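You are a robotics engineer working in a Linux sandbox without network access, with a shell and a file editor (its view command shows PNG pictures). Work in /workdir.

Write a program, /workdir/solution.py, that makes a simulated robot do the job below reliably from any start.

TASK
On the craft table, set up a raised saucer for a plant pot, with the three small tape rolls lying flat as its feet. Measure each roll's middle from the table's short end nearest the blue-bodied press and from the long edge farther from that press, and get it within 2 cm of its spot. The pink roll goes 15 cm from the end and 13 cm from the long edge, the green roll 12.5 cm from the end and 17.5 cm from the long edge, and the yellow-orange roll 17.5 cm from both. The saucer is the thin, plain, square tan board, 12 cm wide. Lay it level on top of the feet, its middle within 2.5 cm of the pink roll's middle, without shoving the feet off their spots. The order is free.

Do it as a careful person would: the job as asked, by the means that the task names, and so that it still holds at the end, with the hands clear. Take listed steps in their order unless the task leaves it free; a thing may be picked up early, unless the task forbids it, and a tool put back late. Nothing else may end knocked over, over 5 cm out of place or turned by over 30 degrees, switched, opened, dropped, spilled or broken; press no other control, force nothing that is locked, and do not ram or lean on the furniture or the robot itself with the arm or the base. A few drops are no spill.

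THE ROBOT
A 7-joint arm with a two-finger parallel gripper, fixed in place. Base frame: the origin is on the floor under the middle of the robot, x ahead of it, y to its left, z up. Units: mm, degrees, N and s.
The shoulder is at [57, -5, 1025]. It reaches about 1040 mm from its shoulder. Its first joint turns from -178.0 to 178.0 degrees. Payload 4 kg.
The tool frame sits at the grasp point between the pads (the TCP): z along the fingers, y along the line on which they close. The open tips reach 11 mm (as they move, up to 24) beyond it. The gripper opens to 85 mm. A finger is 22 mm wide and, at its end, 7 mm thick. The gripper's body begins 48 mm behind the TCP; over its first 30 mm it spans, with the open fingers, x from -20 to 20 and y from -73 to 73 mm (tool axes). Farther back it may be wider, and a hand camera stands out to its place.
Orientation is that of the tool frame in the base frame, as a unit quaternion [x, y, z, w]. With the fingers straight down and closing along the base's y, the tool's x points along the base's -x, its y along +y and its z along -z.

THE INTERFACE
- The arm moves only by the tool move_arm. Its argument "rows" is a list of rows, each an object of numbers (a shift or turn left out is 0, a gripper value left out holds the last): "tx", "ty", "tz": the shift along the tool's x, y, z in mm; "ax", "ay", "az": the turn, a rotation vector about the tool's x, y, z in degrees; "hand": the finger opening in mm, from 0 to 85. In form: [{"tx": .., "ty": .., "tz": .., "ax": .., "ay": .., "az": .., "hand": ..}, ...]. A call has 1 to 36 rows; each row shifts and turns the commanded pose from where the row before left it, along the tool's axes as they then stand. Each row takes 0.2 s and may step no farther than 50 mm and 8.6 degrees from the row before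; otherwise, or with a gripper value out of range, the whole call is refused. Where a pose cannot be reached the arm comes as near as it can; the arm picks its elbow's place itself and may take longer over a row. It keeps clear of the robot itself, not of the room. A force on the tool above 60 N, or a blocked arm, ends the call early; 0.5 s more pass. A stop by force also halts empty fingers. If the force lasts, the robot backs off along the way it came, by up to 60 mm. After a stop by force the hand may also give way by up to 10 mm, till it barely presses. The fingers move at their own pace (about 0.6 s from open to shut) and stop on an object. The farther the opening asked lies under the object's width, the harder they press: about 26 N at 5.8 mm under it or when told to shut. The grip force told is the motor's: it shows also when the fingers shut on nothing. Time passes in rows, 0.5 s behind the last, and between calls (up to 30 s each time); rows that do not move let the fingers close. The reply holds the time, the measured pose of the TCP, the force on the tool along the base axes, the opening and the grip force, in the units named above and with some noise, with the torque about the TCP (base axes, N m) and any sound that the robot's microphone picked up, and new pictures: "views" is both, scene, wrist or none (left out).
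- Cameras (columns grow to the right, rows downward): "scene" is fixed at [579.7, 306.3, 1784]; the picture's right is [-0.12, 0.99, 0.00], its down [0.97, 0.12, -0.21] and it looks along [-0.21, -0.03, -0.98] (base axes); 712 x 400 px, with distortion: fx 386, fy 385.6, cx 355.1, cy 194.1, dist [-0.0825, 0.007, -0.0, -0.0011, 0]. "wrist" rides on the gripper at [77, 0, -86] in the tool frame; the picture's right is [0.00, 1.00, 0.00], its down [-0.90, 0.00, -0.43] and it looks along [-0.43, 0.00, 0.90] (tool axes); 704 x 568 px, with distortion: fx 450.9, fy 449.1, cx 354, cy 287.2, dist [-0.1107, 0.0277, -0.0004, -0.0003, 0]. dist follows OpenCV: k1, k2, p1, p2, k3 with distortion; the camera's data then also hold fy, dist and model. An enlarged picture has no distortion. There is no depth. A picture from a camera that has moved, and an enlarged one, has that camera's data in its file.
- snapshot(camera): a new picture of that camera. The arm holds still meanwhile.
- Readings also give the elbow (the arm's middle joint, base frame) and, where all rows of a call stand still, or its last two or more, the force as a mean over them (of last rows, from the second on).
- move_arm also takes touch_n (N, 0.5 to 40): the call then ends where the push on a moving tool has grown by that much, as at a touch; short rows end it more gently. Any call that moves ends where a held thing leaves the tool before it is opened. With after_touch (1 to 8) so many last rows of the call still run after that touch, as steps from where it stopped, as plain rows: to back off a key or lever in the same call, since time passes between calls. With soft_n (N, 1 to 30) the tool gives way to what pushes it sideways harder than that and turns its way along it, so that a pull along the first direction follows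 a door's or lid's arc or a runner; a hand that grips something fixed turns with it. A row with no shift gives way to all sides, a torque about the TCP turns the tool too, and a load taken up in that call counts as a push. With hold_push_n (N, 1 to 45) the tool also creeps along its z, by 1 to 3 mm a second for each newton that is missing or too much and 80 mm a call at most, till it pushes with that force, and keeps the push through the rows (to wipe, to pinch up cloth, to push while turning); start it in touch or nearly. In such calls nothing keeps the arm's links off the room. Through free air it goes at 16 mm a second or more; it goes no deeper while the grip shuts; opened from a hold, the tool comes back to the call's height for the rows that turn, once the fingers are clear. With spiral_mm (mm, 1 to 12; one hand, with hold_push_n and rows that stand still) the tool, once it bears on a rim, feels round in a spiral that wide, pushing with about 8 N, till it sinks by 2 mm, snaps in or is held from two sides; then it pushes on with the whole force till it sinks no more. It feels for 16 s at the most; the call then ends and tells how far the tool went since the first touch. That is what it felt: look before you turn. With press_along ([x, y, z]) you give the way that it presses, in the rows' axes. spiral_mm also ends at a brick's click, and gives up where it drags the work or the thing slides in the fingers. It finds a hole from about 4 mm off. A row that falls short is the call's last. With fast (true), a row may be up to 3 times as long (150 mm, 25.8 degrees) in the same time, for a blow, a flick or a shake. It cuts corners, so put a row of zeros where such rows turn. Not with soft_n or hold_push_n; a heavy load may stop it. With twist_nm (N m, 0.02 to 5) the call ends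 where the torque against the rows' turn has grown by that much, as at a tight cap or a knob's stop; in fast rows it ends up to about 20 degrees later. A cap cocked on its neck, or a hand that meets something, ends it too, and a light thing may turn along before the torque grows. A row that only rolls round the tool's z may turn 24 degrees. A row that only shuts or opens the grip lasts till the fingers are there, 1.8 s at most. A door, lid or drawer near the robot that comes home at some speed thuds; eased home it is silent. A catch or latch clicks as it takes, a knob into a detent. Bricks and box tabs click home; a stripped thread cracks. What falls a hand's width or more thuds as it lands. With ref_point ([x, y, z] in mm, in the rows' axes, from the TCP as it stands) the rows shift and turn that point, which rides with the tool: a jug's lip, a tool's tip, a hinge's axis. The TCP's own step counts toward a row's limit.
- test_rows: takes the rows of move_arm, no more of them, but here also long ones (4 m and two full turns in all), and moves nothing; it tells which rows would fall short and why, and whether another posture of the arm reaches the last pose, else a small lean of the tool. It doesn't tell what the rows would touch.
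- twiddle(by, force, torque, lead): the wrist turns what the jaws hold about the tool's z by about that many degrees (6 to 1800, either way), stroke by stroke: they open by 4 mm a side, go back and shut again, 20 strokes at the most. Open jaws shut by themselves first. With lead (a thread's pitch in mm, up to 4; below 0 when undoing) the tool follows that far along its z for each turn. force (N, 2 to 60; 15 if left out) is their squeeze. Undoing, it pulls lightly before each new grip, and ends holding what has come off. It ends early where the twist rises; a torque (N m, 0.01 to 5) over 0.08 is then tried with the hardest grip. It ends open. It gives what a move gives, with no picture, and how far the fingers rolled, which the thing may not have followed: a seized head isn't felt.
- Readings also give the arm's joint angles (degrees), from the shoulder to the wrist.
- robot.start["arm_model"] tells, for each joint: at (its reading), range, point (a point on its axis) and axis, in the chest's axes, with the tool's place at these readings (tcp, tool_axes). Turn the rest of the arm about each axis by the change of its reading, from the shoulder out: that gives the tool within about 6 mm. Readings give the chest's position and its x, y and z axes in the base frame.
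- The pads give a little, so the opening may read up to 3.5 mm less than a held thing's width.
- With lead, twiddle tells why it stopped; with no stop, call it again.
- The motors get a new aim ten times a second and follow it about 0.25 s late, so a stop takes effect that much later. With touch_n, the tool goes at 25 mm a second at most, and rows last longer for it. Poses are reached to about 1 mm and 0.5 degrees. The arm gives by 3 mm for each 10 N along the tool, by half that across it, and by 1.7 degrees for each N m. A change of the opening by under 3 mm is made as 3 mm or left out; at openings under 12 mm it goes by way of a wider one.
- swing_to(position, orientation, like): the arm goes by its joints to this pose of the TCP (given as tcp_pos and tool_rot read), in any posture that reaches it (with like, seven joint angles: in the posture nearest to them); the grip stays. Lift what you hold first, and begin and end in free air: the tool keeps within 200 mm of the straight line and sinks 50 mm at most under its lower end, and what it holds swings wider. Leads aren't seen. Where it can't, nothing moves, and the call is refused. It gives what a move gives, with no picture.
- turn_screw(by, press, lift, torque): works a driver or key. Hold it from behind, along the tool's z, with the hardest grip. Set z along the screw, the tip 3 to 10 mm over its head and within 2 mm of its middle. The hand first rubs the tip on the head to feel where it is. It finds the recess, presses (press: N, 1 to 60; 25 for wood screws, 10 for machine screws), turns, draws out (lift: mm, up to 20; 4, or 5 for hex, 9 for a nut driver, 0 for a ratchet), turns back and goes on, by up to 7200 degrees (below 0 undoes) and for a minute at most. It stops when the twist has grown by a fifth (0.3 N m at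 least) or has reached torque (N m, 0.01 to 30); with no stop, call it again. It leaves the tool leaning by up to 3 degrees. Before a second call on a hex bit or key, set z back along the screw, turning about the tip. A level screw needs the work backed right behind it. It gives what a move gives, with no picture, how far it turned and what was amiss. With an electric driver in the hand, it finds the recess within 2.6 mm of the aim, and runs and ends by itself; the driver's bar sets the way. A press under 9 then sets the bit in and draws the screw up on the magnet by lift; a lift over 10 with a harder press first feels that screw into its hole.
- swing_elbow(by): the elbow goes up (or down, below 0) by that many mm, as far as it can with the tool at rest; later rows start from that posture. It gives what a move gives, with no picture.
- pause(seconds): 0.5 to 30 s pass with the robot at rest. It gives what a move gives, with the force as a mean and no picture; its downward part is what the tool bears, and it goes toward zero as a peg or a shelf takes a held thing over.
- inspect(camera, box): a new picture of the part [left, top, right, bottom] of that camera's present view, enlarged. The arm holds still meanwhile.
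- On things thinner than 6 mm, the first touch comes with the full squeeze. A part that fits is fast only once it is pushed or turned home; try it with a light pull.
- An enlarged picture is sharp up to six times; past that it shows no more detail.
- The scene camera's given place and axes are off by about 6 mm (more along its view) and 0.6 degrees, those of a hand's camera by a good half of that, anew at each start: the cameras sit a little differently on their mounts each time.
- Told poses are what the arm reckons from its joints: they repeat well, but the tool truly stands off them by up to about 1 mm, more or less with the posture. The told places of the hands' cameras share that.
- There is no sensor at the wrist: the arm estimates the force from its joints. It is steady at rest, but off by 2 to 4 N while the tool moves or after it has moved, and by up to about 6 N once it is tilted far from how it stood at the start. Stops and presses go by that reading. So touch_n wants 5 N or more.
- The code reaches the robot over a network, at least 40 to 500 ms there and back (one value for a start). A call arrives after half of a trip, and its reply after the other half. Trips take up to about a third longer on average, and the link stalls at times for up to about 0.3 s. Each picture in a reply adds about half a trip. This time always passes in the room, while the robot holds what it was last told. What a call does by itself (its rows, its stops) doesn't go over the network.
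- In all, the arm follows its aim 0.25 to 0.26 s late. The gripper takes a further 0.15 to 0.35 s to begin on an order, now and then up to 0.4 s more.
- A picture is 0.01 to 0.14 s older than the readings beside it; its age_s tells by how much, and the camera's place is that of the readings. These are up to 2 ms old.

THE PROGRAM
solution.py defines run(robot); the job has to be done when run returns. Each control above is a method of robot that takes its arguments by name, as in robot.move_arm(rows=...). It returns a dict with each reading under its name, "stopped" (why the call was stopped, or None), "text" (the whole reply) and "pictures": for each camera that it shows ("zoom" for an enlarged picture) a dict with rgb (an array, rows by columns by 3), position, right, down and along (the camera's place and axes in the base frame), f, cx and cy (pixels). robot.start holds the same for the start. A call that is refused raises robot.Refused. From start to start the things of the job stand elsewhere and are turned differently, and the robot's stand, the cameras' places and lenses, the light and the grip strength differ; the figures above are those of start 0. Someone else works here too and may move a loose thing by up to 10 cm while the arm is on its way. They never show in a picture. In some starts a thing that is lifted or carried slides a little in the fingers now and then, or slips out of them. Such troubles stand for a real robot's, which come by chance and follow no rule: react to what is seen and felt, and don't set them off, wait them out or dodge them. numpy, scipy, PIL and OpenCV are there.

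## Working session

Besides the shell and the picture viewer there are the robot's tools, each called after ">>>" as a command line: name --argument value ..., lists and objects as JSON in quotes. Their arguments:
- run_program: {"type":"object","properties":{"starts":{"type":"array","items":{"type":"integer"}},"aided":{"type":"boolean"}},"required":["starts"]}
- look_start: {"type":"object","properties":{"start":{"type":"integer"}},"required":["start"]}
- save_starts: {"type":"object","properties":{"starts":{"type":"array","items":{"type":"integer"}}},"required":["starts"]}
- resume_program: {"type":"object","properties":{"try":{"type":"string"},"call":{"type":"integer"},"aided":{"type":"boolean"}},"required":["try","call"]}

Start 0 reads:
t: 0.0
tcp_pos: [451.3, 87.7, 1044.7]
tool_rot: [0.0, 1.0, 0.0, 0.0]
wrist_force: [0.0, 0.0, 0.0]
wrist_torque: [0.0, 0.0, 0.0]
width: 85.2
grasp_force: 0.0
joint angles: [-31.2, 25.0, -64.5, 90.0, 22.8, 79.6, 144.6]
elbow: [203.0, -97.0, 1409.1]
chest position: [0.2, 0.0, 1024.8]
chest axes: [[1.0, 0.0004, 0.0], [-0.0004, 1.0, 0.0], [0.0, 0.0, 1.0]]
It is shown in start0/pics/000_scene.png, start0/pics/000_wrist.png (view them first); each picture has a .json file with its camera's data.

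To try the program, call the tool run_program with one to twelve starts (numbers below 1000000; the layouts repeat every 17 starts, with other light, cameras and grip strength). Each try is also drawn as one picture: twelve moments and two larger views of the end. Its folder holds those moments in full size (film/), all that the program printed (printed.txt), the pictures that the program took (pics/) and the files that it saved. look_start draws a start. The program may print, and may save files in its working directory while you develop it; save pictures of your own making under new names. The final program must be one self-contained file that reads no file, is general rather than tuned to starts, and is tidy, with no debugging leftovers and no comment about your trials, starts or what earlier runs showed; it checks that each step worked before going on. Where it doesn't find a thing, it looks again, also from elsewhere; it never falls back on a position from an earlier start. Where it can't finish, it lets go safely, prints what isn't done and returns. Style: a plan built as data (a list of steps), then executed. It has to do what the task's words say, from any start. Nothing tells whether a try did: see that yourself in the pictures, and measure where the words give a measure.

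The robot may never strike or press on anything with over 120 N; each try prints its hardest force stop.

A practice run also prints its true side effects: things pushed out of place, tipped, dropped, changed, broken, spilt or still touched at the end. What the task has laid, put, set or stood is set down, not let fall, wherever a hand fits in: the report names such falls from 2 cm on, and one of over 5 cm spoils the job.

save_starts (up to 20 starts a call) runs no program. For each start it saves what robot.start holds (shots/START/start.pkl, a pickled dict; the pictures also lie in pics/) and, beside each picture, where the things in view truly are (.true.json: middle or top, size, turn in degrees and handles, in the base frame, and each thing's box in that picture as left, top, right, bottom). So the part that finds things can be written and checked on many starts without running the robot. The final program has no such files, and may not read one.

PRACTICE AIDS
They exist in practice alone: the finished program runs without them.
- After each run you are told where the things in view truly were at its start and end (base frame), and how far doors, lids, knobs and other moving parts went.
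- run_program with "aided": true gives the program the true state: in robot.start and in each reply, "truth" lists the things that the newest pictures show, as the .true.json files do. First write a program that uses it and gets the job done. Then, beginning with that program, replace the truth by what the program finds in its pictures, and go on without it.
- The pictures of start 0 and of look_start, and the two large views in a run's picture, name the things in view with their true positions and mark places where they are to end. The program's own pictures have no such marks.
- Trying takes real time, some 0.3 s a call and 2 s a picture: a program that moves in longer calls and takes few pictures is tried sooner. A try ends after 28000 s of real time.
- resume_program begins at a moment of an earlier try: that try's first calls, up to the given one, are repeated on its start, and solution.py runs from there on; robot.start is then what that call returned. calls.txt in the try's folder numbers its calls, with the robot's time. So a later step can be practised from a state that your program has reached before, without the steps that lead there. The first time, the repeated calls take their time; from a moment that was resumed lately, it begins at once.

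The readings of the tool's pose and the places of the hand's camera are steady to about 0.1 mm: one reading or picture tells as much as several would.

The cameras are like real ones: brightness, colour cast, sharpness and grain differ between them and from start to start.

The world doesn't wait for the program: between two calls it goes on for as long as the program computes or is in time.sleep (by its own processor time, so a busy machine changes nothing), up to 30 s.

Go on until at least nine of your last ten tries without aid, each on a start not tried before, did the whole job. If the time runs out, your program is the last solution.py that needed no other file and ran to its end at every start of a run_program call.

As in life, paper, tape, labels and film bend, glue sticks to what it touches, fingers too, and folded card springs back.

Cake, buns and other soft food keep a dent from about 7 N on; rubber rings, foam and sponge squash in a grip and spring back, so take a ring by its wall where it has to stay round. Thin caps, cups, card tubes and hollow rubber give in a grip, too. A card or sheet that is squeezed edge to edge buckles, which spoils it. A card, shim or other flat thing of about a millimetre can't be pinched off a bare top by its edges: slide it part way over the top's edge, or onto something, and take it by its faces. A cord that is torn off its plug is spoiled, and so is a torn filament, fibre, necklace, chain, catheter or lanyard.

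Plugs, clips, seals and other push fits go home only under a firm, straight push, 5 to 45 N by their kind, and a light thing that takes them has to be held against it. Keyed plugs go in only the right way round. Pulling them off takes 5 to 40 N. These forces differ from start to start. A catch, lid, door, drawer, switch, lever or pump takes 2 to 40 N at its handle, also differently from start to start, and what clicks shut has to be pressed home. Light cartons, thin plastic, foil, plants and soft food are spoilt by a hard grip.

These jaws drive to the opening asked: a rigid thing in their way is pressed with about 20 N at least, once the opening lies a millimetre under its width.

```bash
cd /workdir; ls -laR . | head -50; cat start0/pics/*.json; nproc; python3 -V; python3 -c "import cv2, scipy, numpy; print(cv2.__version__, scipy.__version__, numpy.__version__)"
```

```text
.:
total 16
drwxr-xr-x  4 agent agent 4096 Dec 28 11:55 .
drwxr-xr-x 22 root  root  4096 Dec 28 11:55 ..
drwxr-xr-x  2 agent agent 4096 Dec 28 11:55 pics
drwxr-xr-x  3 agent agent 4096 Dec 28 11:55 start0

./pics:
total 8
drwxr-xr-x 2 agent agent 4096 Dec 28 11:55 .
drwxr-xr-x 4 agent agent 4096 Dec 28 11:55 ..

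./start0:
total 12
drwxr-xr-x 3 agent agent 4096 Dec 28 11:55 .
drwxr-xr-x 4 agent agent 4096 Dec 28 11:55 ..
drwxr-xr-x 2 agent agent 4096 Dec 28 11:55 pics

./start0/pics:
total 1092
drwxr-xr-x 2 agent agent   4096 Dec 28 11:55 .
drwxr-xr-x 3 agent agent   4096 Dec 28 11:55 ..
-rw-r--r-- 1 agent agent    271 Jan  1  1970 000_scene.json
-rw-r--r-- 1 agent agent 459271 Jan  1  1970 000_scene.png
-rw-r--r-- 1 agent agent    272 Jan  1  1970 000_wrist.json
-rw-r--r-- 1 agent agent 635248 Jan  1  1970 000_wrist.png
{"position": [579.7, 306.3, 1784.0], "right": [-0.1233, 0.9924, 0.0], "down": [0.9705, 0.1206, -0.2087], "along": [-0.2071, -0.0257, -0.978], "f": 386.0, "cx": 355.1, "cy": 194.1, "fy": 385.6, "dist": [-0.0825, 0.007, -0.0, -0.0011, 0], "model": "radial", "age_s": 0.021}{"position": [375.6, 87.8, 1132.1], "right": [-0.0018, 1.0, 0.0006], "down": [0.9026, 0.0014, 0.4304], "along": [0.4304, 0.0013, -0.9026], "f": 450.9, "cx": 354.0, "cy": 287.2, "fy": 449.1, "dist": [-0.1107, 0.0277, -0.0004, -0.0003, 0], "model": "radial", "age_s": 0.027}2
Python 3.13.15
4.12.0 1.16.1 2.3.5
```

View /workdir/start0/pics/000_scene.png

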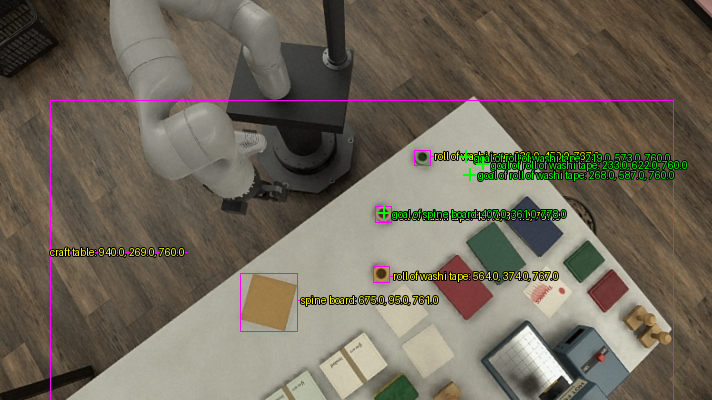

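View /workdir/start0/pics/000_wrist.png

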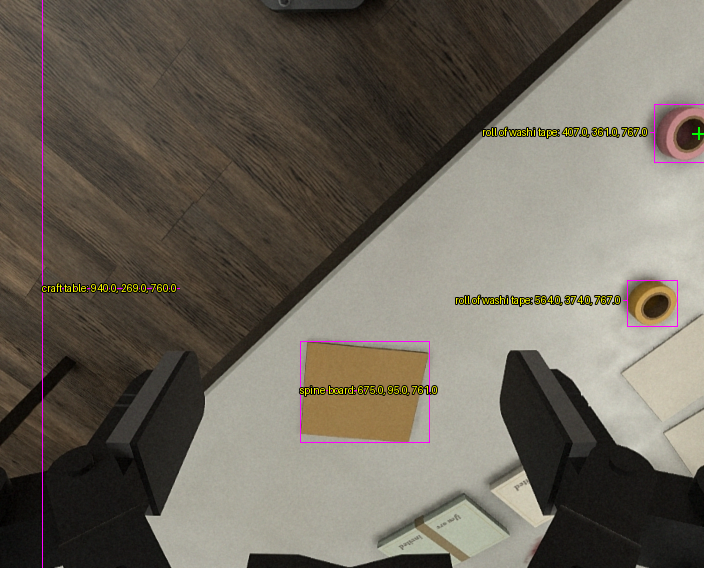

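>>> save_starts --starts '[0,1,2,3,4,5,6,7,8,9,10,11,12,13,14,15,16]'

```text
shots/0: start.pkl, pics/000_scene.true.json, pics/000_wrist.true.json
shots/1: start.pkl, pics/000_scene.true.json, pics/000_wrist.true.json
shots/2: start.pkl, pics/000_scene.true.json, pics/000_wrist.true.json
shots/3: start.pkl, pics/000_scene.true.json, pics/000_wrist.true.json
shots/4: start.pkl, pics/000_scene.true.json, pics/000_wrist.true.json
shots/5: start.pkl, pics/000_scene.true.json, pics/000_wrist.true.json
shots/6: start.pkl, pics/000_scene.true.json, pics/000_wrist.true.json
shots/7: start.pkl, pics/000_scene.true.json, pics/000_wrist.true.json
shots/8: start.pkl, pics/000_scene.true.json, pics/000_wrist.true.json
shots/9: start.pkl, pics/000_scene.true.json, pics/000_wrist.true.json
shots/10: start.pkl, pics/000_scene.true.json, pics/000_wrist.true.json
shots/11: start.pkl, pics/000_scene.true.json, pics/000_wrist.true.json
shots/12: start.pkl, pics/000_scene.true.json, pics/000_wrist.true.json
shots/13: start.pkl, pics/000_scene.true.json, pics/000_wrist.true.json
shots/14: start.pkl, pics/000_scene.true.json, pics/000_wrist.true.json
shots/15: start.pkl, pics/000_scene.true.json, pics/000_wrist.true.json
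shots/16: start.pkl, pics/000_scene.true.json, pics/000_wrist.true.json
```

```bash
cd /workdir; ls -R shots/0; cat shots/0/pics/*.true.json; python3 -c "
import pickle
s=pickle.load(open('shots/0/start.pkl','rb'))
for k,v in s.items():
    if k=='pictures':
        for c,p in v.items(): print(c,{a:(b if a!='rgb' else b.shape) for a,b in p.items()})
    else: print(k,repr(v))
"
python3 -c "
from PIL import Image
for g in range(3):
    W=Image.new('RGB',(712*2,400*3))
    for i in range(6):
        n=g*6+i
        if n>16: break
        W.paste(Image.open(f'shots/{n}/pics/000_scene.png'),((i%2)*712,(i//2)*400))
    W.save(f'pics/m{g}.png')
"
```

```text
shots/0:
pics
start.pkl

shots/0/pics:
000_scene.json
000_scene.png
000_scene.true.json
000_wrist.json
000_wrist.png
000_wrist.true.json
{"time_s": 0.0, "things": [{"name": "roll of washi tape", "centre": [407.0, 361.0, 767.0], "size": [42.0, 42.0, 15.0], "yaw": 45.0, "tilt": 0, "foot_top_z": [760.0, 775.0], "box": [375, 206, 391, 222]}, {"name": "craft table", "top": [940.0, 269.0, 760.0], "size": [1720.0, 820.0], "yaw": -45.0, "box": [50, 100, 673, 407]}, {"name": "roll of washi tape", "centre": [236.0, 450.0, 767.0], "size": [42.0, 42.0, 15.0], "yaw": 40.0, "tilt": 0, "foot_top_z": [760.0, 775.0], "box": [414, 150, 430, 165]}, {"name": "roll of washi tape", "centre": [564.0, 374.0, 767.0], "size": [42.0, 42.0, 15.0], "yaw": -139.0, "tilt": 0, "foot_top_z": [760.0, 775.0], "box": [373, 266, 389, 282]}, {"name": "spine board", "centre": [675.0, 95.0, 761.0], "size": [120.0, 120.0, 3.0], "yaw": 174.0, "tilt": 0, "foot_top_z": [760.0, 763.0], "box": [240, 273, 297, 331]}]}{"time_s": 0.0, "things": [{"name": "roll of washi tape", "centre": [407.0, 361.0, 767.0], "size": [42.0, 42.0, 15.0], "yaw": 45.0, "tilt": 0, "foot_top_z":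 [760.0, 775.0], "box": [654, 104, 716, 162]}, {"name": "craft table", "top": [940.0, 269.0, 760.0], "size": [1720.0, 820.0], "yaw": -45.0, "box": [42, -3, 710, 576]}, {"name": "roll of washi tape", "centre": [236.0, 450.0, 767.0], "size": [42.0, 42.0, 15.0], "yaw": 40.0, "tilt": 0, "foot_top_z": [760.0, 775.0]}, {"name": "roll of washi tape", "centre": [564.0, 374.0, 767.0], "size": [42.0, 42.0, 15.0], "yaw": -139.0, "tilt": 0, "foot_top_z": [760.0, 775.0], "box": [627, 280, 677, 326]}, {"name": "spine board", "centre": [675.0, 95.0, 761.0], "size": [120.0, 120.0, 3.0], "yaw": 174.0, "tilt": 0, "foot_top_z": [760.0, 763.0], "box": [300, 341, 429, 442]}]}stopped None
text 't: 0.0\ntcp_pos: [451.3, 87.7, 1044.7]\ntool_rot: [0.0, 1.0, 0.0, 0.0]\nwrist_force: [0.0, 0.0, 0.0]\nwrist_torque: [0.0, 0.0, 0.0]\nwidth: 85.2\ngrasp_force: 0.0\njoint angles: [-31.2, 25.0, -64.5, 90.0, 22.8, 79.6, 144.6]\nelbow: [203.0, -97.0, 1409.1]\nchest position: [0.2, 0.0, 1024.8]\nchest axes: [[1.0, 0.0004, 0.0], [-0.0004, 1.0, 0.0], [0.0, 0.0, 1.0]]'
t 0.0
tcp_pos [451.3, 87.7, 1044.7]
tool_rot [0.0, 1.0, 0.0, 0.0]
wrist_force [0.0, 0.0, 0.0]
wrist_torque [0.0, 0.0, 0.0]
width 85.2
grasp_force 0.0
joint angles [-31.2, 25.0, -64.5, 90.0, 22.8, 79.6, 144.6]
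elbow [203.0, -97.0, 1409.1]
chest position [0.2, 0.0, 1024.8]
chest axes [[1.0, 0.0004, 0.0], [-0.0004, 1.0, 0.0], [0.0, 0.0, 1.0]]
scene {'position': array([ 579.7,  306.3, 1784. ]), 'right': array([-0.1233,  0.9924,  0.    ]), 'down': array([ 0.9705,  0.1206, -0.2087]), 'along': array([-0.2071, -0.0257, -0.978 ]), 'f': 386.0, 'cx': 355.1, 'cy': 194.1, 'fy': 385.6, 'dist': array([-0.0825,  0.007 , -0.    , -0.0011,  0.    ]), 'model': 'radial', 'age_s': 0.021, 'rgb': (400, 712, 3)}
wrist {'position': array([ 375.6,   87.8, 1132.1]), 'right': array([-1.8e-03,  1.0e+00,  6.0e-04]), 'down': array([0.9026, 0.0014, 0.4304]), 'along': array([ 0.4304,  0.0013, -0.9026]), 'f': 450.9, 'cx': 354.0, 'cy': 287.2, 'fy': 449.1, 'dist': array([-0.1107,  0.0277, -0.0004, -0.0003,  0.    ]), 'model': 'radial', 'age_s': 0.027, 'rgb': (568, 704, 3)}
arm_model {'at': [-31.19, 24.96, -64.5, 89.97, 22.79, 79.58, 144.59], 'range': [[-175.0, 175.0], [-126.0, 126.0], [-175.0, 175.0], [2.0, 145.0], [-175.0, 175.0], [-117.0, 117.0], [-175.0, 175.0]], 'point': [[60.0, 0.0, -128.4], [57.2, -4.6, 0.0], [129.8, -56.0, 190.7], [202.7, -96.9, 383.9], [366.8, 26.9, 348.6], [451.6, 87.4, 329.4], [451.4, 87.5, 161.9]], 'axis': [[0.0, 0.0, 1.0], [0.5179, 0.8555, 0.0], [-0.3609, 0.2185, -0.9066], [-0.4771, 0.792, 0.3808], [-0.8015, -0.5699, 0.1811], [-0.5795, 0.815, -0.0001], [0.0002, 0.0003, 1.0]], 'slides': [False, False, False, False, False, False, False], 'tcp': [451.4, 87.5, 19.9], 'tool_axes': [[-1.0, 0.0, 0.0002], [0.0, 1.0, -0.0003], [-0.0002, -0.0003, -1.0]]}
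```

View /workdir/pics/m0.png

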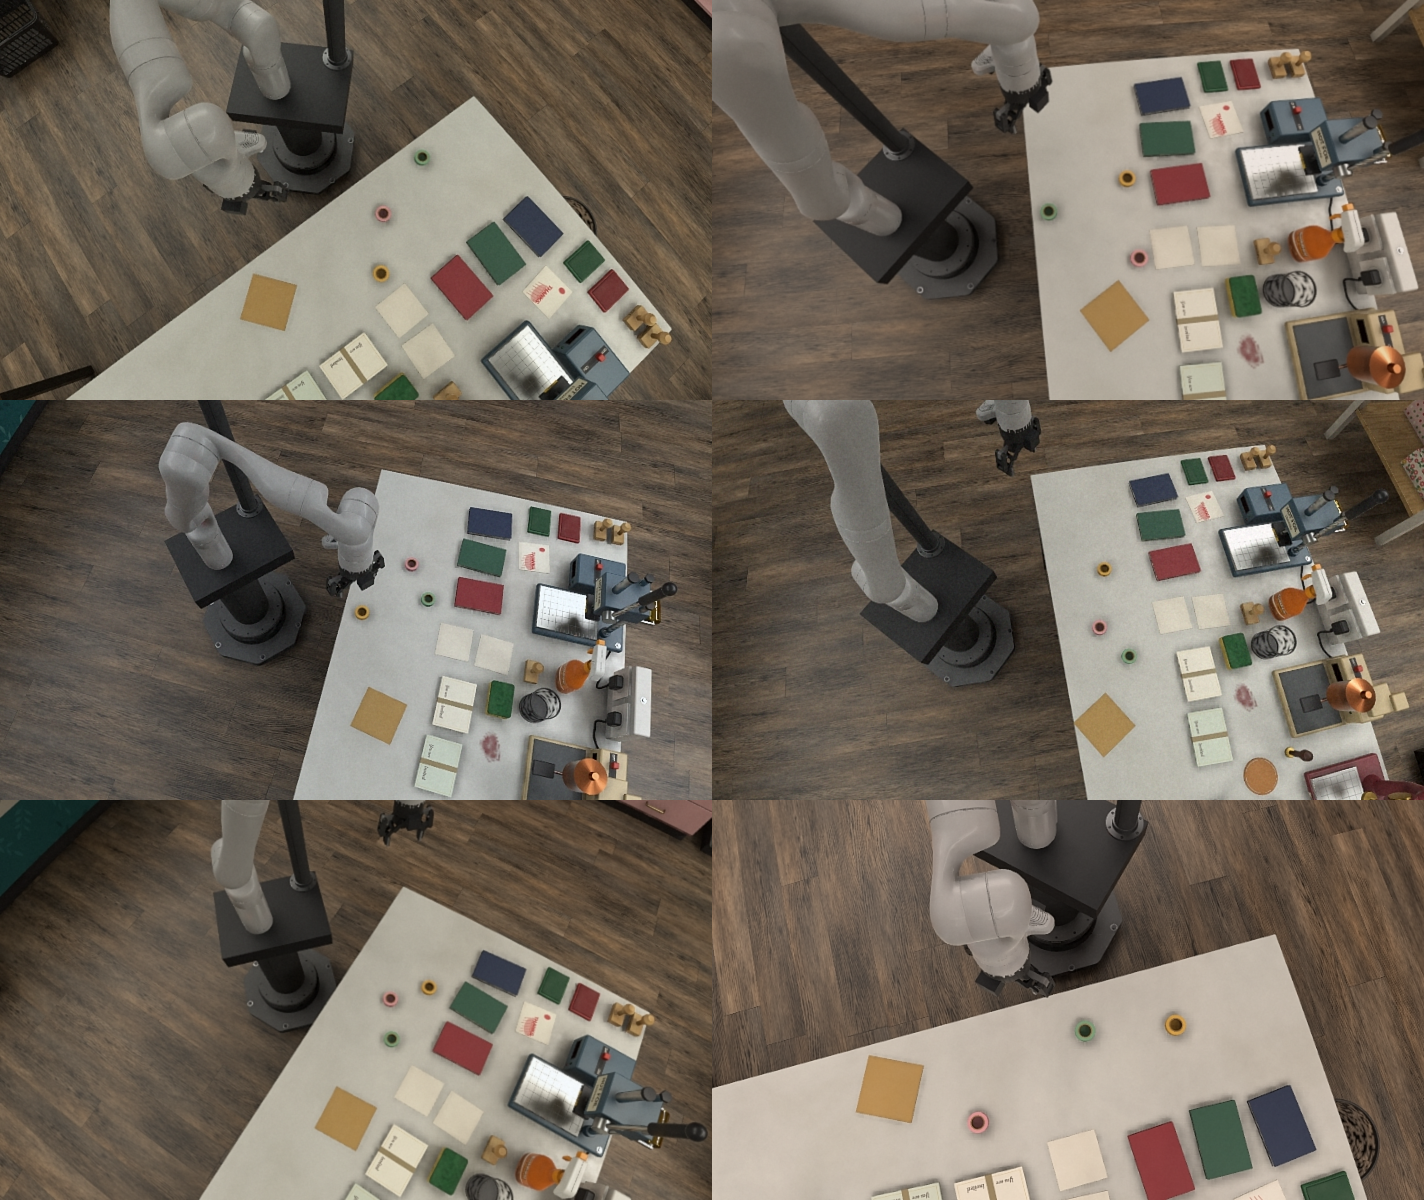

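View /workdir/pics/m1.png

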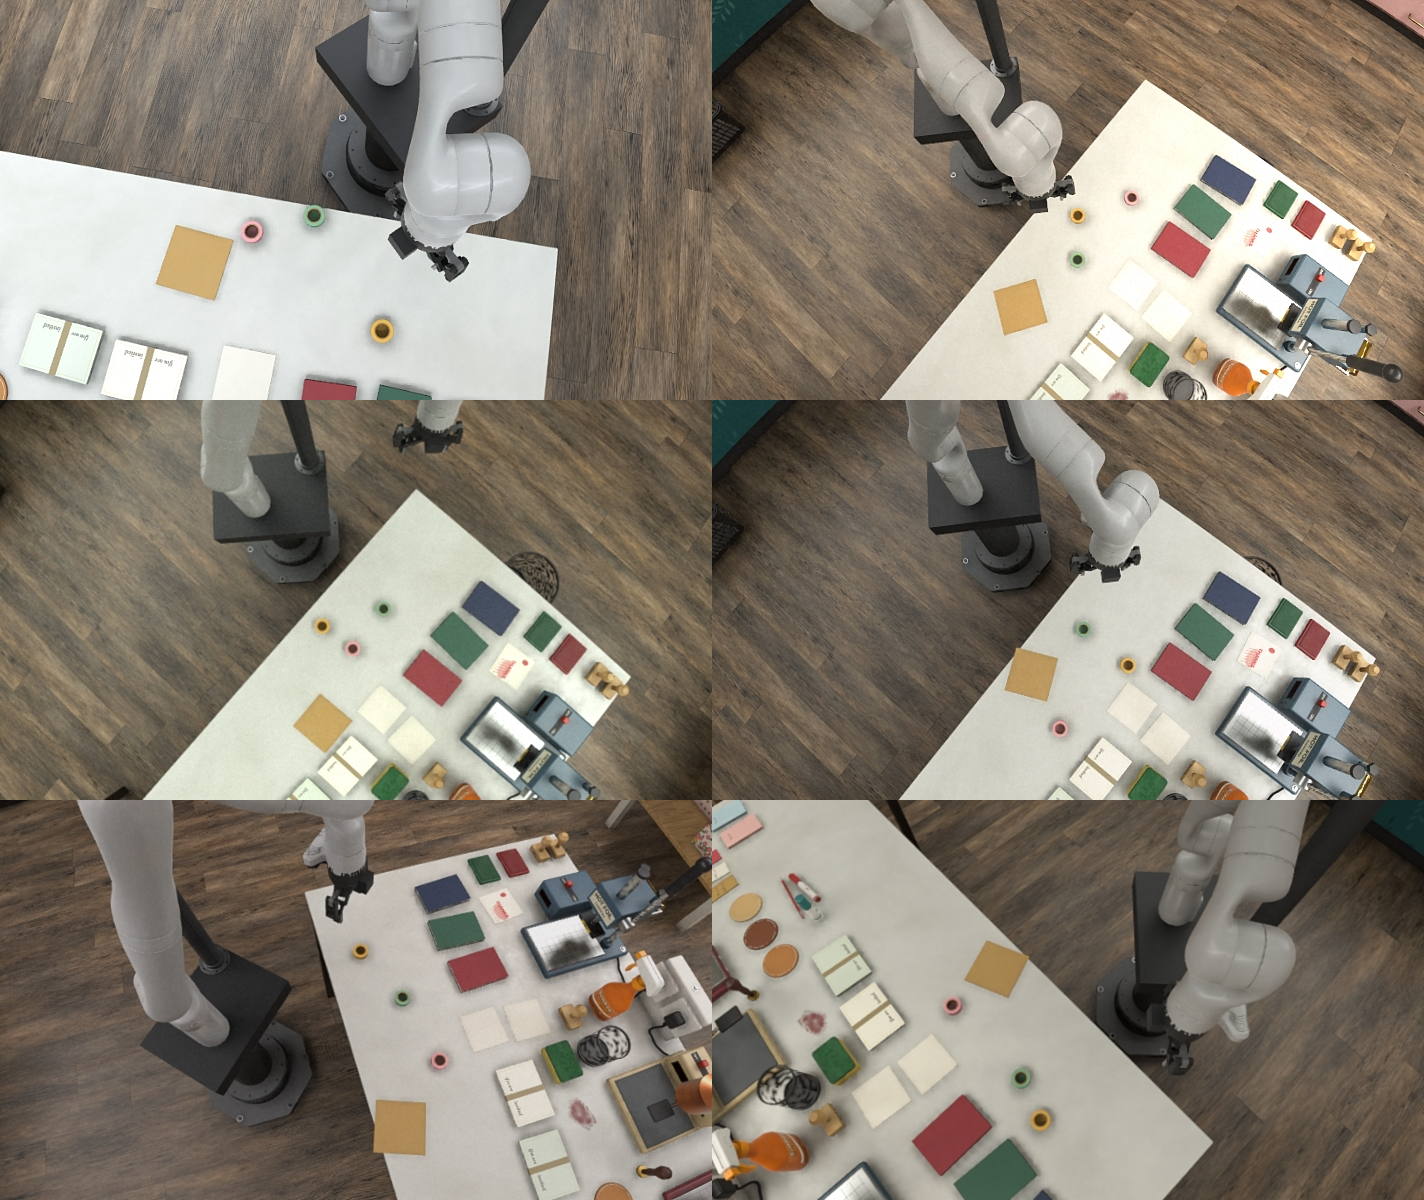

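View /workdir/pics/m2.png

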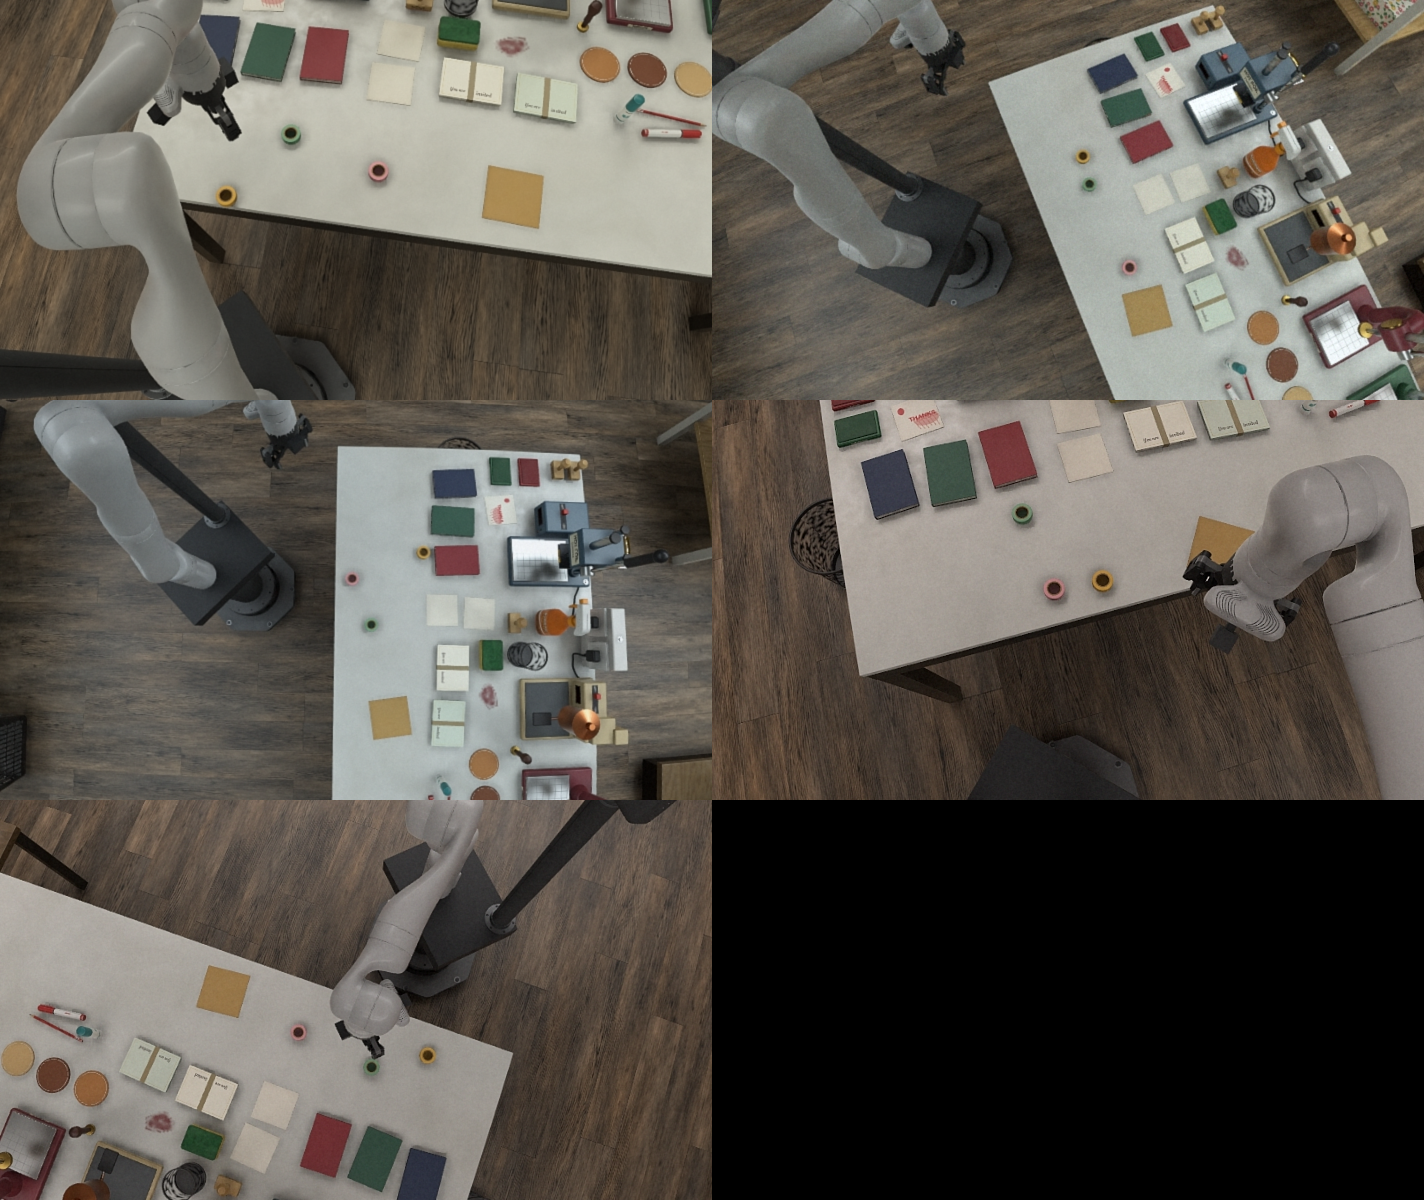

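```bash
cd /workdir; cat > tab.py <<'E'
import json,pickle,numpy as np
np.set_printoptions(precision=0,suppress=True,linewidth=200)
for n in range(17):
    s=pickle.load(open(f'shots/{n}/start.pkl','rb'))
    T=json.load(open(f'shots/{n}/pics/000_scene.true.json'))['things']
    t=[x for x in T if x['name']=='craft table'][0]
    a=np.radians(t['yaw']);u=np.array([np.cos(a),np.sin(a)]);v=np.array([-u[1],u[0]])
    c=np.array(t['top'][:2])-u*860-v*410
    f=lambda p:np.array([(np.array(p[:2])-c)@u,(np.array(p[:2])-c)@v])
    print(n,'z',t['top'][2],t['size'],'yaw',t['yaw'],'corner',c,'robot',f([0,0]),'sh',s['chest position'],'tcp',f(s['tcp_pos']),s['tcp_pos'][2],s['tool_rot'],'cam',f(s['pictures']['scene']['position']),s['pictures']['scene']['position'][2],s['pictures']['scene']['f'])
    print('    ',[ (x['name'][:4],f(x['centre']).round().tolist(),x['size'],round((x['yaw']-t['yaw'])%90)) for x in T if x is not t], s['joint angles'])
E
python3 tab.py
python3 -c "
from PIL import Image
for g in range(2):
    W=Image.new('RGB',(528*3,426*3))
    for i in range(9):
        n=g*9+i
        if n>16: break
        W.paste(Image.open(f'shots/{n}/pics/000_wrist.png').resize((528,426)),((i%3)*528,(i//3)*426))
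    W.save(f'pics/w{g}.png')
"
```

```text
0 z 760.0 [1720.0, 820.0] yaw -45.0 corner [ 42. 587.] robot [ 386. -445.] sh [0.2, 0.0, 1024.8] tcp [643. -64.] 1044.7 [0.0, 1.0, 0.0, 0.0] cam [579. 182.] 1784.0 386.0
     [('roll', [418.0, 98.0], [42.0, 42.0, 15.0], 0), ('roll', [234.0, 40.0], [42.0, 42.0, 15.0], 85), ('roll', [520.0, 218.0], [42.0, 42.0, 15.0], 86), ('spin', [796.0, 100.0], [120.0, 120.0, 3.0], 39)] [-31.2, 25.0, -64.5, 90.0, 22.8, 79.6, 144.6]
1 z 760.0 [1720.0, 820.0] yaw -45.0 corner [ 78. 551.] robot [ 335. -445.] sh [-0.0, -0.1, 1024.8] tcp [249.   5.] 995.4 [0.0, 1.0, 0.0, 0.0] cam [643.  40.] 1744.5 392.4
     [('roll', [552.0, 237.0], [42.0, 42.0, 15.0], 86), ('roll', [412.0, 28.0], [42.0, 42.0, 15.0], 87), ('roll', [345.0, 239.0], [42.0, 42.0, 15.0], 0), ('spin', [681.0, 159.0], [120.0, 120.0, 3.0], 31), ('pock', [245.0, 365.0], [95.0, 140.0, 14.0], 87)] [58.9, 19.0, -4.5, 93.1, 1.5, 68.0, 116.2]
2 z 760.0 [1720.0, 820.0] yaw -45.0 corner [ 78. 622.] robot [ 385. -495.] sh [-0.2, 0.1, 1024.8] tcp [536.  27.] 1037.4 [-0.001, 1.0, 0.001, 0.001] cam [960. 127.] 2071.1 462.8
     [('roll', [320.0, 153.0], [42.0, 42.0, 15.0], 83), ('roll', [424.0, 225.0], [42.0, 42.0, 15.0], 1), ('roll', [512.0, 41.0], [42.0, 42.0, 15.0], 0), ('spin', [791.0, 156.0], [120.0, 120.0, 3.0], 78), ('pulp', [535.0, 325.0], [100.0, 100.0, 3.0], 0)] [19.3, 27.4, -21.4, 74.2, 9.8, 80.0, 140.0]
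3 z 760.0 [1720.0, 820.0] yaw -45.0 corner [ 78. 552.] robot [ 335. -446.] sh [0.2, -0.1, 1024.7] tcp [123. -38.] 1018.8 [0.001, 1.0, 0.0, 0.0] cam [717. -36.] 1786.5 362.3
     [('roll', [535.0, 105.0], [42.0, 42.0, 15.0], 0), ('roll', [631.0, 171.0], [42.0, 42.0, 15.0], 81), ('roll', [362.0, 155.0], [42.0, 42.0, 15.0], 4), ('spin', [798.0, 66.0], [120.0, 120.0, 3.0], 32)] [77.4, 20.3, -3.2, 86.6, 1.2, 73.1, 99.1]Traceback (most recent call last):
  File "/workdir/tab.py", line 6, in <module>
    t=[x for x in T if x['name']=='craft table'][0]
      ~~~~~~~~~~~~~~~~~~~~~~~~~~~~~~~~~~~~~~~~~~^^^
IndexError: list index out of range
```

View /workdir/pics/w0.png

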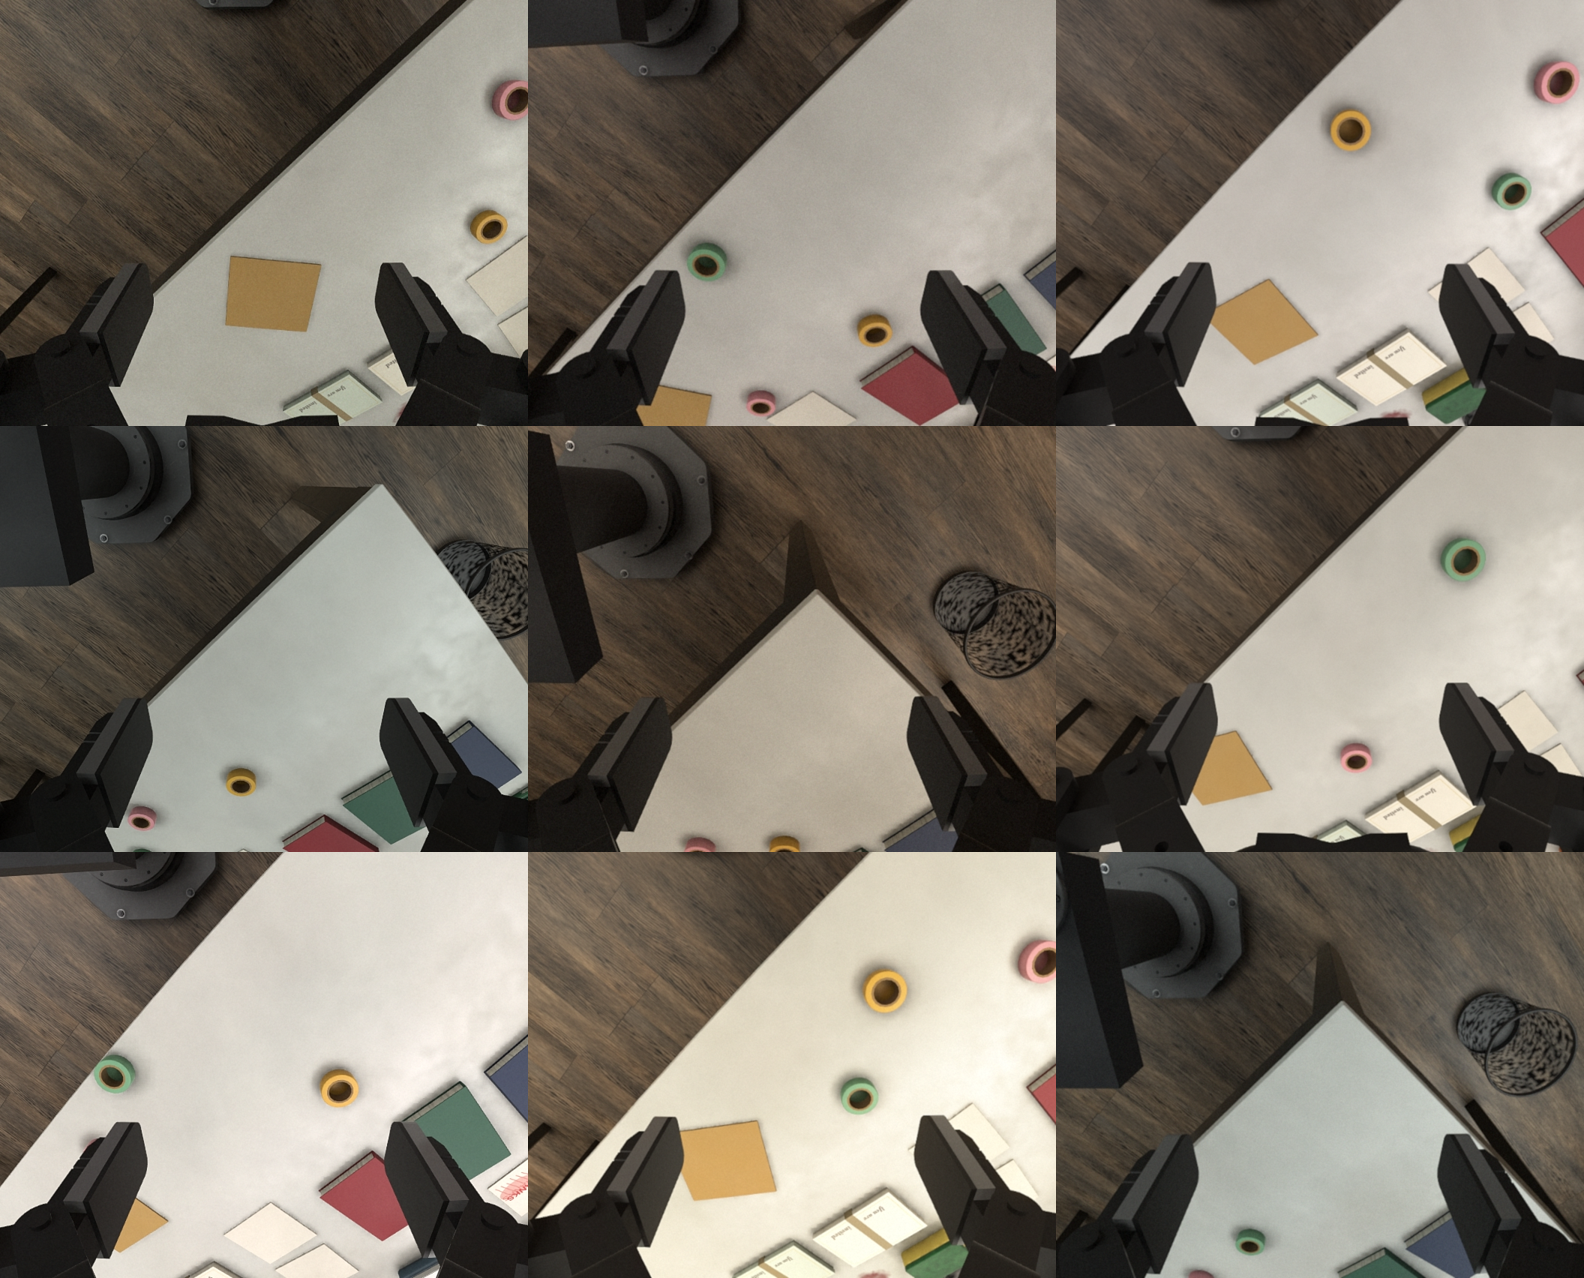

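```bash
cd /workdir; cat > tab.py <<'E'
import json,pickle,numpy as np
np.set_printoptions(precision=0,suppress=True,linewidth=200)
for n in range(17):
    s=pickle.load(open(f'shots/{n}/start.pkl','rb'))
    T=json.load(open(f'shots/{n}/pics/000_scene.true.json'))['things']+json.load(open(f'shots/{n}/pics/000_wrist.true.json'))['things']
    t=[x for x in T if x['name']=='craft table']
    if not t:
        print(n,[(x['name'],x.get('centre')) for x in T], s['tcp_pos']); continue
    t=t[0]
    a=np.radians(t['yaw']);u=np.array([np.cos(a),np.sin(a)]);v=np.array([-u[1],u[0]])
    c=np.array(t['top'][:2])-u*860-v*410
    f=lambda p:np.array([(np.array(p[:2])-c)@u,(np.array(p[:2])-c)@v])
    print(n,'z',t['top'][2],t['size'],'yaw',t['yaw'],'corner',c,'robot',f([0,0]),'tcp',f(s['tcp_pos']),s['tcp_pos'][2],'cam',f(s['pictures']['scene']['position']),s['pictures']['scene']['position'][2],s['pictures']['scene']['f'],s['pictures']['wrist']['f'])
    print('    ',sorted({(x['name'][:4],tuple(f(x['centre']).round().tolist()),tuple(x['size']),round((x['yaw']-t['yaw'])%90)) for x in T if x['name']!='craft table'}), s['joint angles'])
E
python3 tab.py
```

```text
0 z 760.0 [1720.0, 820.0] yaw -45.0 corner [ 42. 587.] robot [ 386. -445.] tcp [643. -64.] 1044.7 cam [579. 182.] 1784.0 386.0 450.9
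     [('roll', (234.0, 40.0), (42.0, 42.0, 15.0), 85), ('roll', (418.0, 98.0), (42.0, 42.0, 15.0), 0), ('roll', (520.0, 218.0), (42.0, 42.0, 15.0), 86), ('spin', (796.0, 100.0), (120.0, 120.0, 3.0), 39)] [-31.2, 25.0, -64.5, 90.0, 22.8, 79.6, 144.6]
1 z 760.0 [1720.0, 820.0] yaw -45.0 corner [ 78. 551.] robot [ 335. -445.] tcp [249.   5.] 995.4 cam [643.  40.] 1744.5 392.4 450.9
     [('pock', (245.0, 365.0), (95.0, 140.0, 14.0), 87), ('roll', (345.0, 239.0), (42.0, 42.0, 15.0), 0), ('roll', (412.0, 28.0), (42.0, 42.0, 15.0), 87), ('roll', (552.0, 237.0), (42.0, 42.0, 15.0), 86), ('spin', (681.0, 159.0), (120.0, 120.0, 3.0), 31)] [58.9, 19.0, -4.5, 93.1, 1.5, 68.0, 116.2]
2 z 760.0 [1720.0, 820.0] yaw -45.0 corner [ 78. 622.] robot [ 385. -495.] tcp [536.  27.] 1037.4 cam [960. 127.] 2071.1 462.8 450.9
     [('pulp', (535.0, 325.0), (100.0, 100.0, 3.0), 0), ('roll', (320.0, 153.0), (42.0, 42.0, 15.0), 83), ('roll', (424.0, 225.0), (42.0, 42.0, 15.0), 1), ('roll', (512.0, 41.0), (42.0, 42.0, 15.0), 0), ('spin', (791.0, 156.0), (120.0, 120.0, 3.0), 78)] [19.3, 27.4, -21.4, 74.2, 9.8, 80.0, 140.0]
3 z 760.0 [1720.0, 820.0] yaw -45.0 corner [ 78. 552.] robot [ 335. -446.] tcp [123. -38.] 1018.8 cam [717. -36.] 1786.5 362.3 450.9
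     [('roll', (362.0, 155.0), (42.0, 42.0, 15.0), 4), ('roll', (535.0, 105.0), (42.0, 42.0, 15.0), 0), ('roll', (631.0, 171.0), (42.0, 42.0, 15.0), 81), ('spin', (798.0, 66.0), (120.0, 120.0, 3.0), 32)] [77.4, 20.3, -3.2, 86.6, 1.2, 73.1, 99.1]
4 [('roll of washi tape', [423.0, 328.0, 767.0]), ('roll of washi tape', [536.0, 299.0, 767.0]), ('roll of washi tape', [417.0, 446.0, 767.0]), ('spine board', [705.0, 128.0, 761.0]), ('roll of washi tape', [423.0, 328.0, 767.0]), ('roll of washi tape', [536.0, 299.0, 767.0]), ('roll of washi tape', [417.0, 446.0, 767.0]), ('spine board', [705.0, 128.0, 761.0])] [41.6, 458.3, 963.8]
5 [('roll of washi tape', [684.0, 228.0, 767.0]), ('roll of washi tape', [416.0, 325.0, 767.0]), ('roll of washi tape', [312.0, 484.0, 767.0]), ('spine board', [719.0, 32.0, 761.0]), ('pulp coaster', [650.0, 439.0, 761.0]), ('roll of washi tape', [684.0, 228.0, 767.0]), ('roll of washi tape', [416.0, 325.0, 767.0]), ('roll of washi tape', [312.0, 484.0, 767.0]), ('spine board', [719.0, 32.0, 761.0]), ('pulp coaster', [650.0, 439.0, 761.0])] [420.9, 185.8, 1015.0]
6 z 760.0 [1720.0, 820.0] yaw -45.0 corner [ 42. 516.] robot [ 335. -395.] tcp [282.  62.] 1017.8 cam [361. 211.] 1745.8 516.6 450.9
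     [('pock', (115.0, 375.0), (95.0, 140.0, 14.0), 4), ('pock', (246.0, 365.0), (95.0, 140.0, 14.0), 87), ('pock', (376.0, 375.0), (95.0, 140.0, 14.0), 2), ('pulp', (535.0, 326.0), (100.0, 100.0, 3.0), 0), ('roll', (301.0, 198.0), (42.0, 42.0, 15.0), 84), ('roll', (466.0, 8.0), (42.0, 42.0, 15.0), 0), ('roll', (579.0, 59.0), (42.0, 42.0, 15.0), 1), ('spin', (676.0, 136.0), (120.0, 120.0, 3.0), 86)] [57.4, 17.5, -0.6, 90.8, 0.2, 71.7, 122.0]
7 z 760.0 [1720.0, 820.0] yaw -45.0 corner [ 78. 622.] robot [ 385. -495.] tcp [541.  26.] 1017.1 cam [662. 193.] 1772.3 360.7 450.9
     [('invi', (714.0, 355.0), (140.0, 100.0, 12.0), 89), ('pulp', (535.0, 325.0), (100.0, 100.0, 3.0), 0), ('roll', (340.0, 179.0), (42.0, 42.0, 15.0), 2), ('roll', (478.0, 89.0), (42.0, 42.0, 15.0), 5), ('roll', (576.0, 164.0), (42.0, 42.0, 15.0), 85), ('spin', (769.0, 120.0), (120.0, 120.0, 3.0), 55)] [15.7, 28.7, -26.0, 76.9, 12.4, 77.1, 138.3]
8 z 760.0 [1720.0, 820.0] yaw -45.0 corner [ 78. 481.] robot [ 285. -395.] tcp [ -5. -39.] 1004.9 cam [407. 112.] 1825.9 373.3 450.9
     [('roll', (318.0, 143.0), (42.0, 42.0, 15.0), 0), ('roll', (460.0, 151.0), (42.0, 42.0, 15.0), 89), ('roll', (469.0, 44.0), (42.0, 42.0, 15.0), 6), ('spin', (674.0, 225.0), (120.0, 120.0, 3.0), 1)] [88.1, 22.5, -4.8, 86.1, 1.9, 71.5, 86.8]
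9 [('roll of washi tape', [786.0, 205.0, 767.0]), ('roll of washi tape', [531.0, 299.0, 767.0]), ('roll of washi tape', [643.0, 408.0, 767.0]), ('spine board', [635.0, 143.0, 761.0]), ('pocket journal', [580.0, 637.0, 767.0]), ('pocket journal', [679.0, 552.0, 767.0]), ('pulp coaster', [756.0, 403.0, 761.0]), ('pocket journal', [495.0, 736.0, 767.0]), ('roll of washi tape', [786.0, 205.0, 767.0]), ('roll of washi tape', [531.0, 299.0, 767.0]), ('roll of washi tape', [643.0, 408.0, 767.0]), ('spine board', [635.0, 143.0, 761.0]), ('pocket journal', [580.0, 637.0, 767.0]), ('pocket journal', [679.0, 552.0, 767.0]), ('pulp coaster', [756.0, 403.0, 761.0]), ('pocket journal', [495.0, 736.0, 767.0])] [417.5, 347.8, 981.3]
10 z 760.0 [1720.0, 820.0] yaw -45.0 corner [ 78. 481.] robot [ 285. -395.] tcp [214.  59.] 980.8 cam [711. -66.] 1711.5 386.1 450.9
     [('pock', (115.0, 375.0), (95.0, 140.0, 14.0), 4), ('pock', (245.0, 365.0), (95.0, 140.0, 14.0), 87), ('pock', (375.0, 375.0), (95.0, 140.0, 14.0), 2), ('roll', (232.0, 85.0), (42.0, 42.0, 15.0), 0), ('roll', (395.0, 150.0), (42.0, 42.0, 15.0), 2), ('roll', (579.0, 183.0), (42.0, 42.0, 15.0), 86), ('spin', (699.0, 39.0), (120.0, 120.0, 3.0), 70)] [59.5, 19.7, -1.0, 94.9, 0.4, 65.4, 119.4]
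11 z 760.0 [1720.0, 820.0] yaw -45.0 corner [ 42. 587.] robot [ 386. -445.] tcp [202. -33.] 971.1 cam [174. 227.] 1651.0 398.2 450.9
     [('pock', (245.0, 365.0), (95.0, 140.0, 14.0), 87), ('roll', (270.0, 220.0), (42.0, 42.0, 15.0), 86), ('roll', (365.0, 192.0), (42.0, 42.0, 15.0), 2), ('roll', (603.0, 199.0), (42.0, 42.0, 15.0), 4), ('spin', (611.0, 59.0), (120.0, 120.0, 3.0), 24)] [72.6, 21.1, -5.1, 94.8, 2.1, 64.2, 101.7]
12 z 760.0 [1720.0, 820.0] yaw -45.0 corner [ 78. 552.] robot [ 335. -446.] tcp [243.  89.] 962.0 cam [ 543. -310.] 1781.9 516.6 450.9
     [('pock', (115.0, 375.0), (95.0, 140.0, 14.0), 4), ('pock', (245.0, 365.0), (95.0, 140.0, 14.0), 87), ('pock', (375.0, 375.0), (95.0, 140.0, 14.0), 2), ('pulp', (535.0, 324.0), (100.0, 100.0, 3.0), 0), ('roll', (231.0, 3.0), (42.0, 42.0, 15.0), 5), ('roll', (337.0, 163.0), (42.0, 42.0, 15.0), 83), ('roll', (535.0, 105.0), (42.0, 42.0, 15.0), 0), ('spin', (823.0, 95.0), (120.0, 120.0, 3.0), 87)] [62.0, 31.1, 3.2, 80.1, -1.7, 68.9, 121.3]
13 z 760.0 [1720.0, 820.0] yaw -45.0 corner [ 42. 587.] robot [ 386. -445.] tcp [115. -91.] 1041.7 cam [668. -14.] 1817.8 362.0 450.9
     [('roll', (347.0, 171.0), (42.0, 42.0, 15.0), 5), ('roll', (435.0, 155.0), (42.0, 42.0, 15.0), 0), ('roll', (706.0, 165.0), (42.0, 42.0, 15.0), 2), ('spin', (836.0, 164.0), (120.0, 120.0, 3.0), 81)] [89.3, 18.7, -1.0, 84.5, 0.3, 76.7, 89.7]
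14 z 760.0 [1720.0, 820.0] yaw -45.0 corner [ 78. 622.] robot [ 385. -495.] tcp [ 143. -124.] 1002.0 cam [600.  42.] 1846.8 346.6 450.9
     [('roll', (351.0, 266.0), (42.0, 42.0, 15.0), 0), ('roll', (439.0, 39.0), (42.0, 42.0, 15.0), 89), ('roll', (583.0, 100.0), (42.0, 42.0, 15.0), 1), ('spin', (870.0, 161.0), (120.0, 120.0, 3.0), 8)] [83.4, 19.6, -3.1, 90.9, 1.1, 69.6, 93.2]
15 z 760.0 [1720.0, 820.0] yaw -45.0 corner [113. 516.] robot [ 285. -445.] tcp [ 608. -117.] 1057.7 cam [ 344. -239.] 1741.6 516.6 450.9
     [('roll', (371.0, 228.0), (42.0, 42.0, 15.0), 2), ('roll', (393.0, 52.0), (42.0, 42.0, 15.0), 1), ('roll', (491.0, 44.0), (42.0, 42.0, 15.0), 83), ('spin', (747.0, 47.0), (120.0, 120.0, 3.0), 58)] [-48.3, 43.2, -95.6, 88.4, 43.5, 94.8, 135.4]
16 z 760.0 [1720.0, 820.0] yaw -45.0 corner [113. 516.] robot [ 285. -445.] tcp [382.  83.] 1059.0 cam [362. 191.] 2135.4 516.6 450.9
     [('pock', (245.0, 365.0), (95.0, 140.0, 14.0), 87), ('pock', (375.0, 375.0), (95.0, 140.0, 14.0), 2), ('pulp', (535.0, 325.0), (100.0, 100.0, 3.0), 0), ('roll', (202.0, 69.0), (42.0, 42.0, 15.0), 85), ('roll', (331.0, 147.0), (42.0, 42.0, 15.0), 7), ('roll', (543.0, 126.0), (42.0, 42.0, 15.0), 88), ('spin', (776.0, 90.0), (120.0, 120.0, 3.0), 5)] [34.0, 25.1, -7.3, 72.1, 3.1, 83.0, 139.1]
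```

>>> look_start --start 12

```text
t: 0.0
tcp_pos: [313.2, 443.4, 962.0]
tool_rot: [-0.001, 1.0, 0.0, 0.0]
wrist_force: [0.0, 0.0, 0.0]
wrist_torque: [0.0, 0.0, 0.0]
width: 85.3
grasp_force: 0.2
joint angles: [62.0, 31.1, 3.2, 80.1, -1.7, 68.9, 121.3]
elbow: [166.8, 189.9, 1384.9]
chest position: [-0.0, -0.1, 1024.7]
chest axes: [[1.0, 0.0004, 0.0], [-0.0004, 1.0, 0.0], [0.0, 0.0, 1.0]]
pictures: runs/002_start12/pics/000_scene.png, runs/002_start12/pics/000_wrist.png
```

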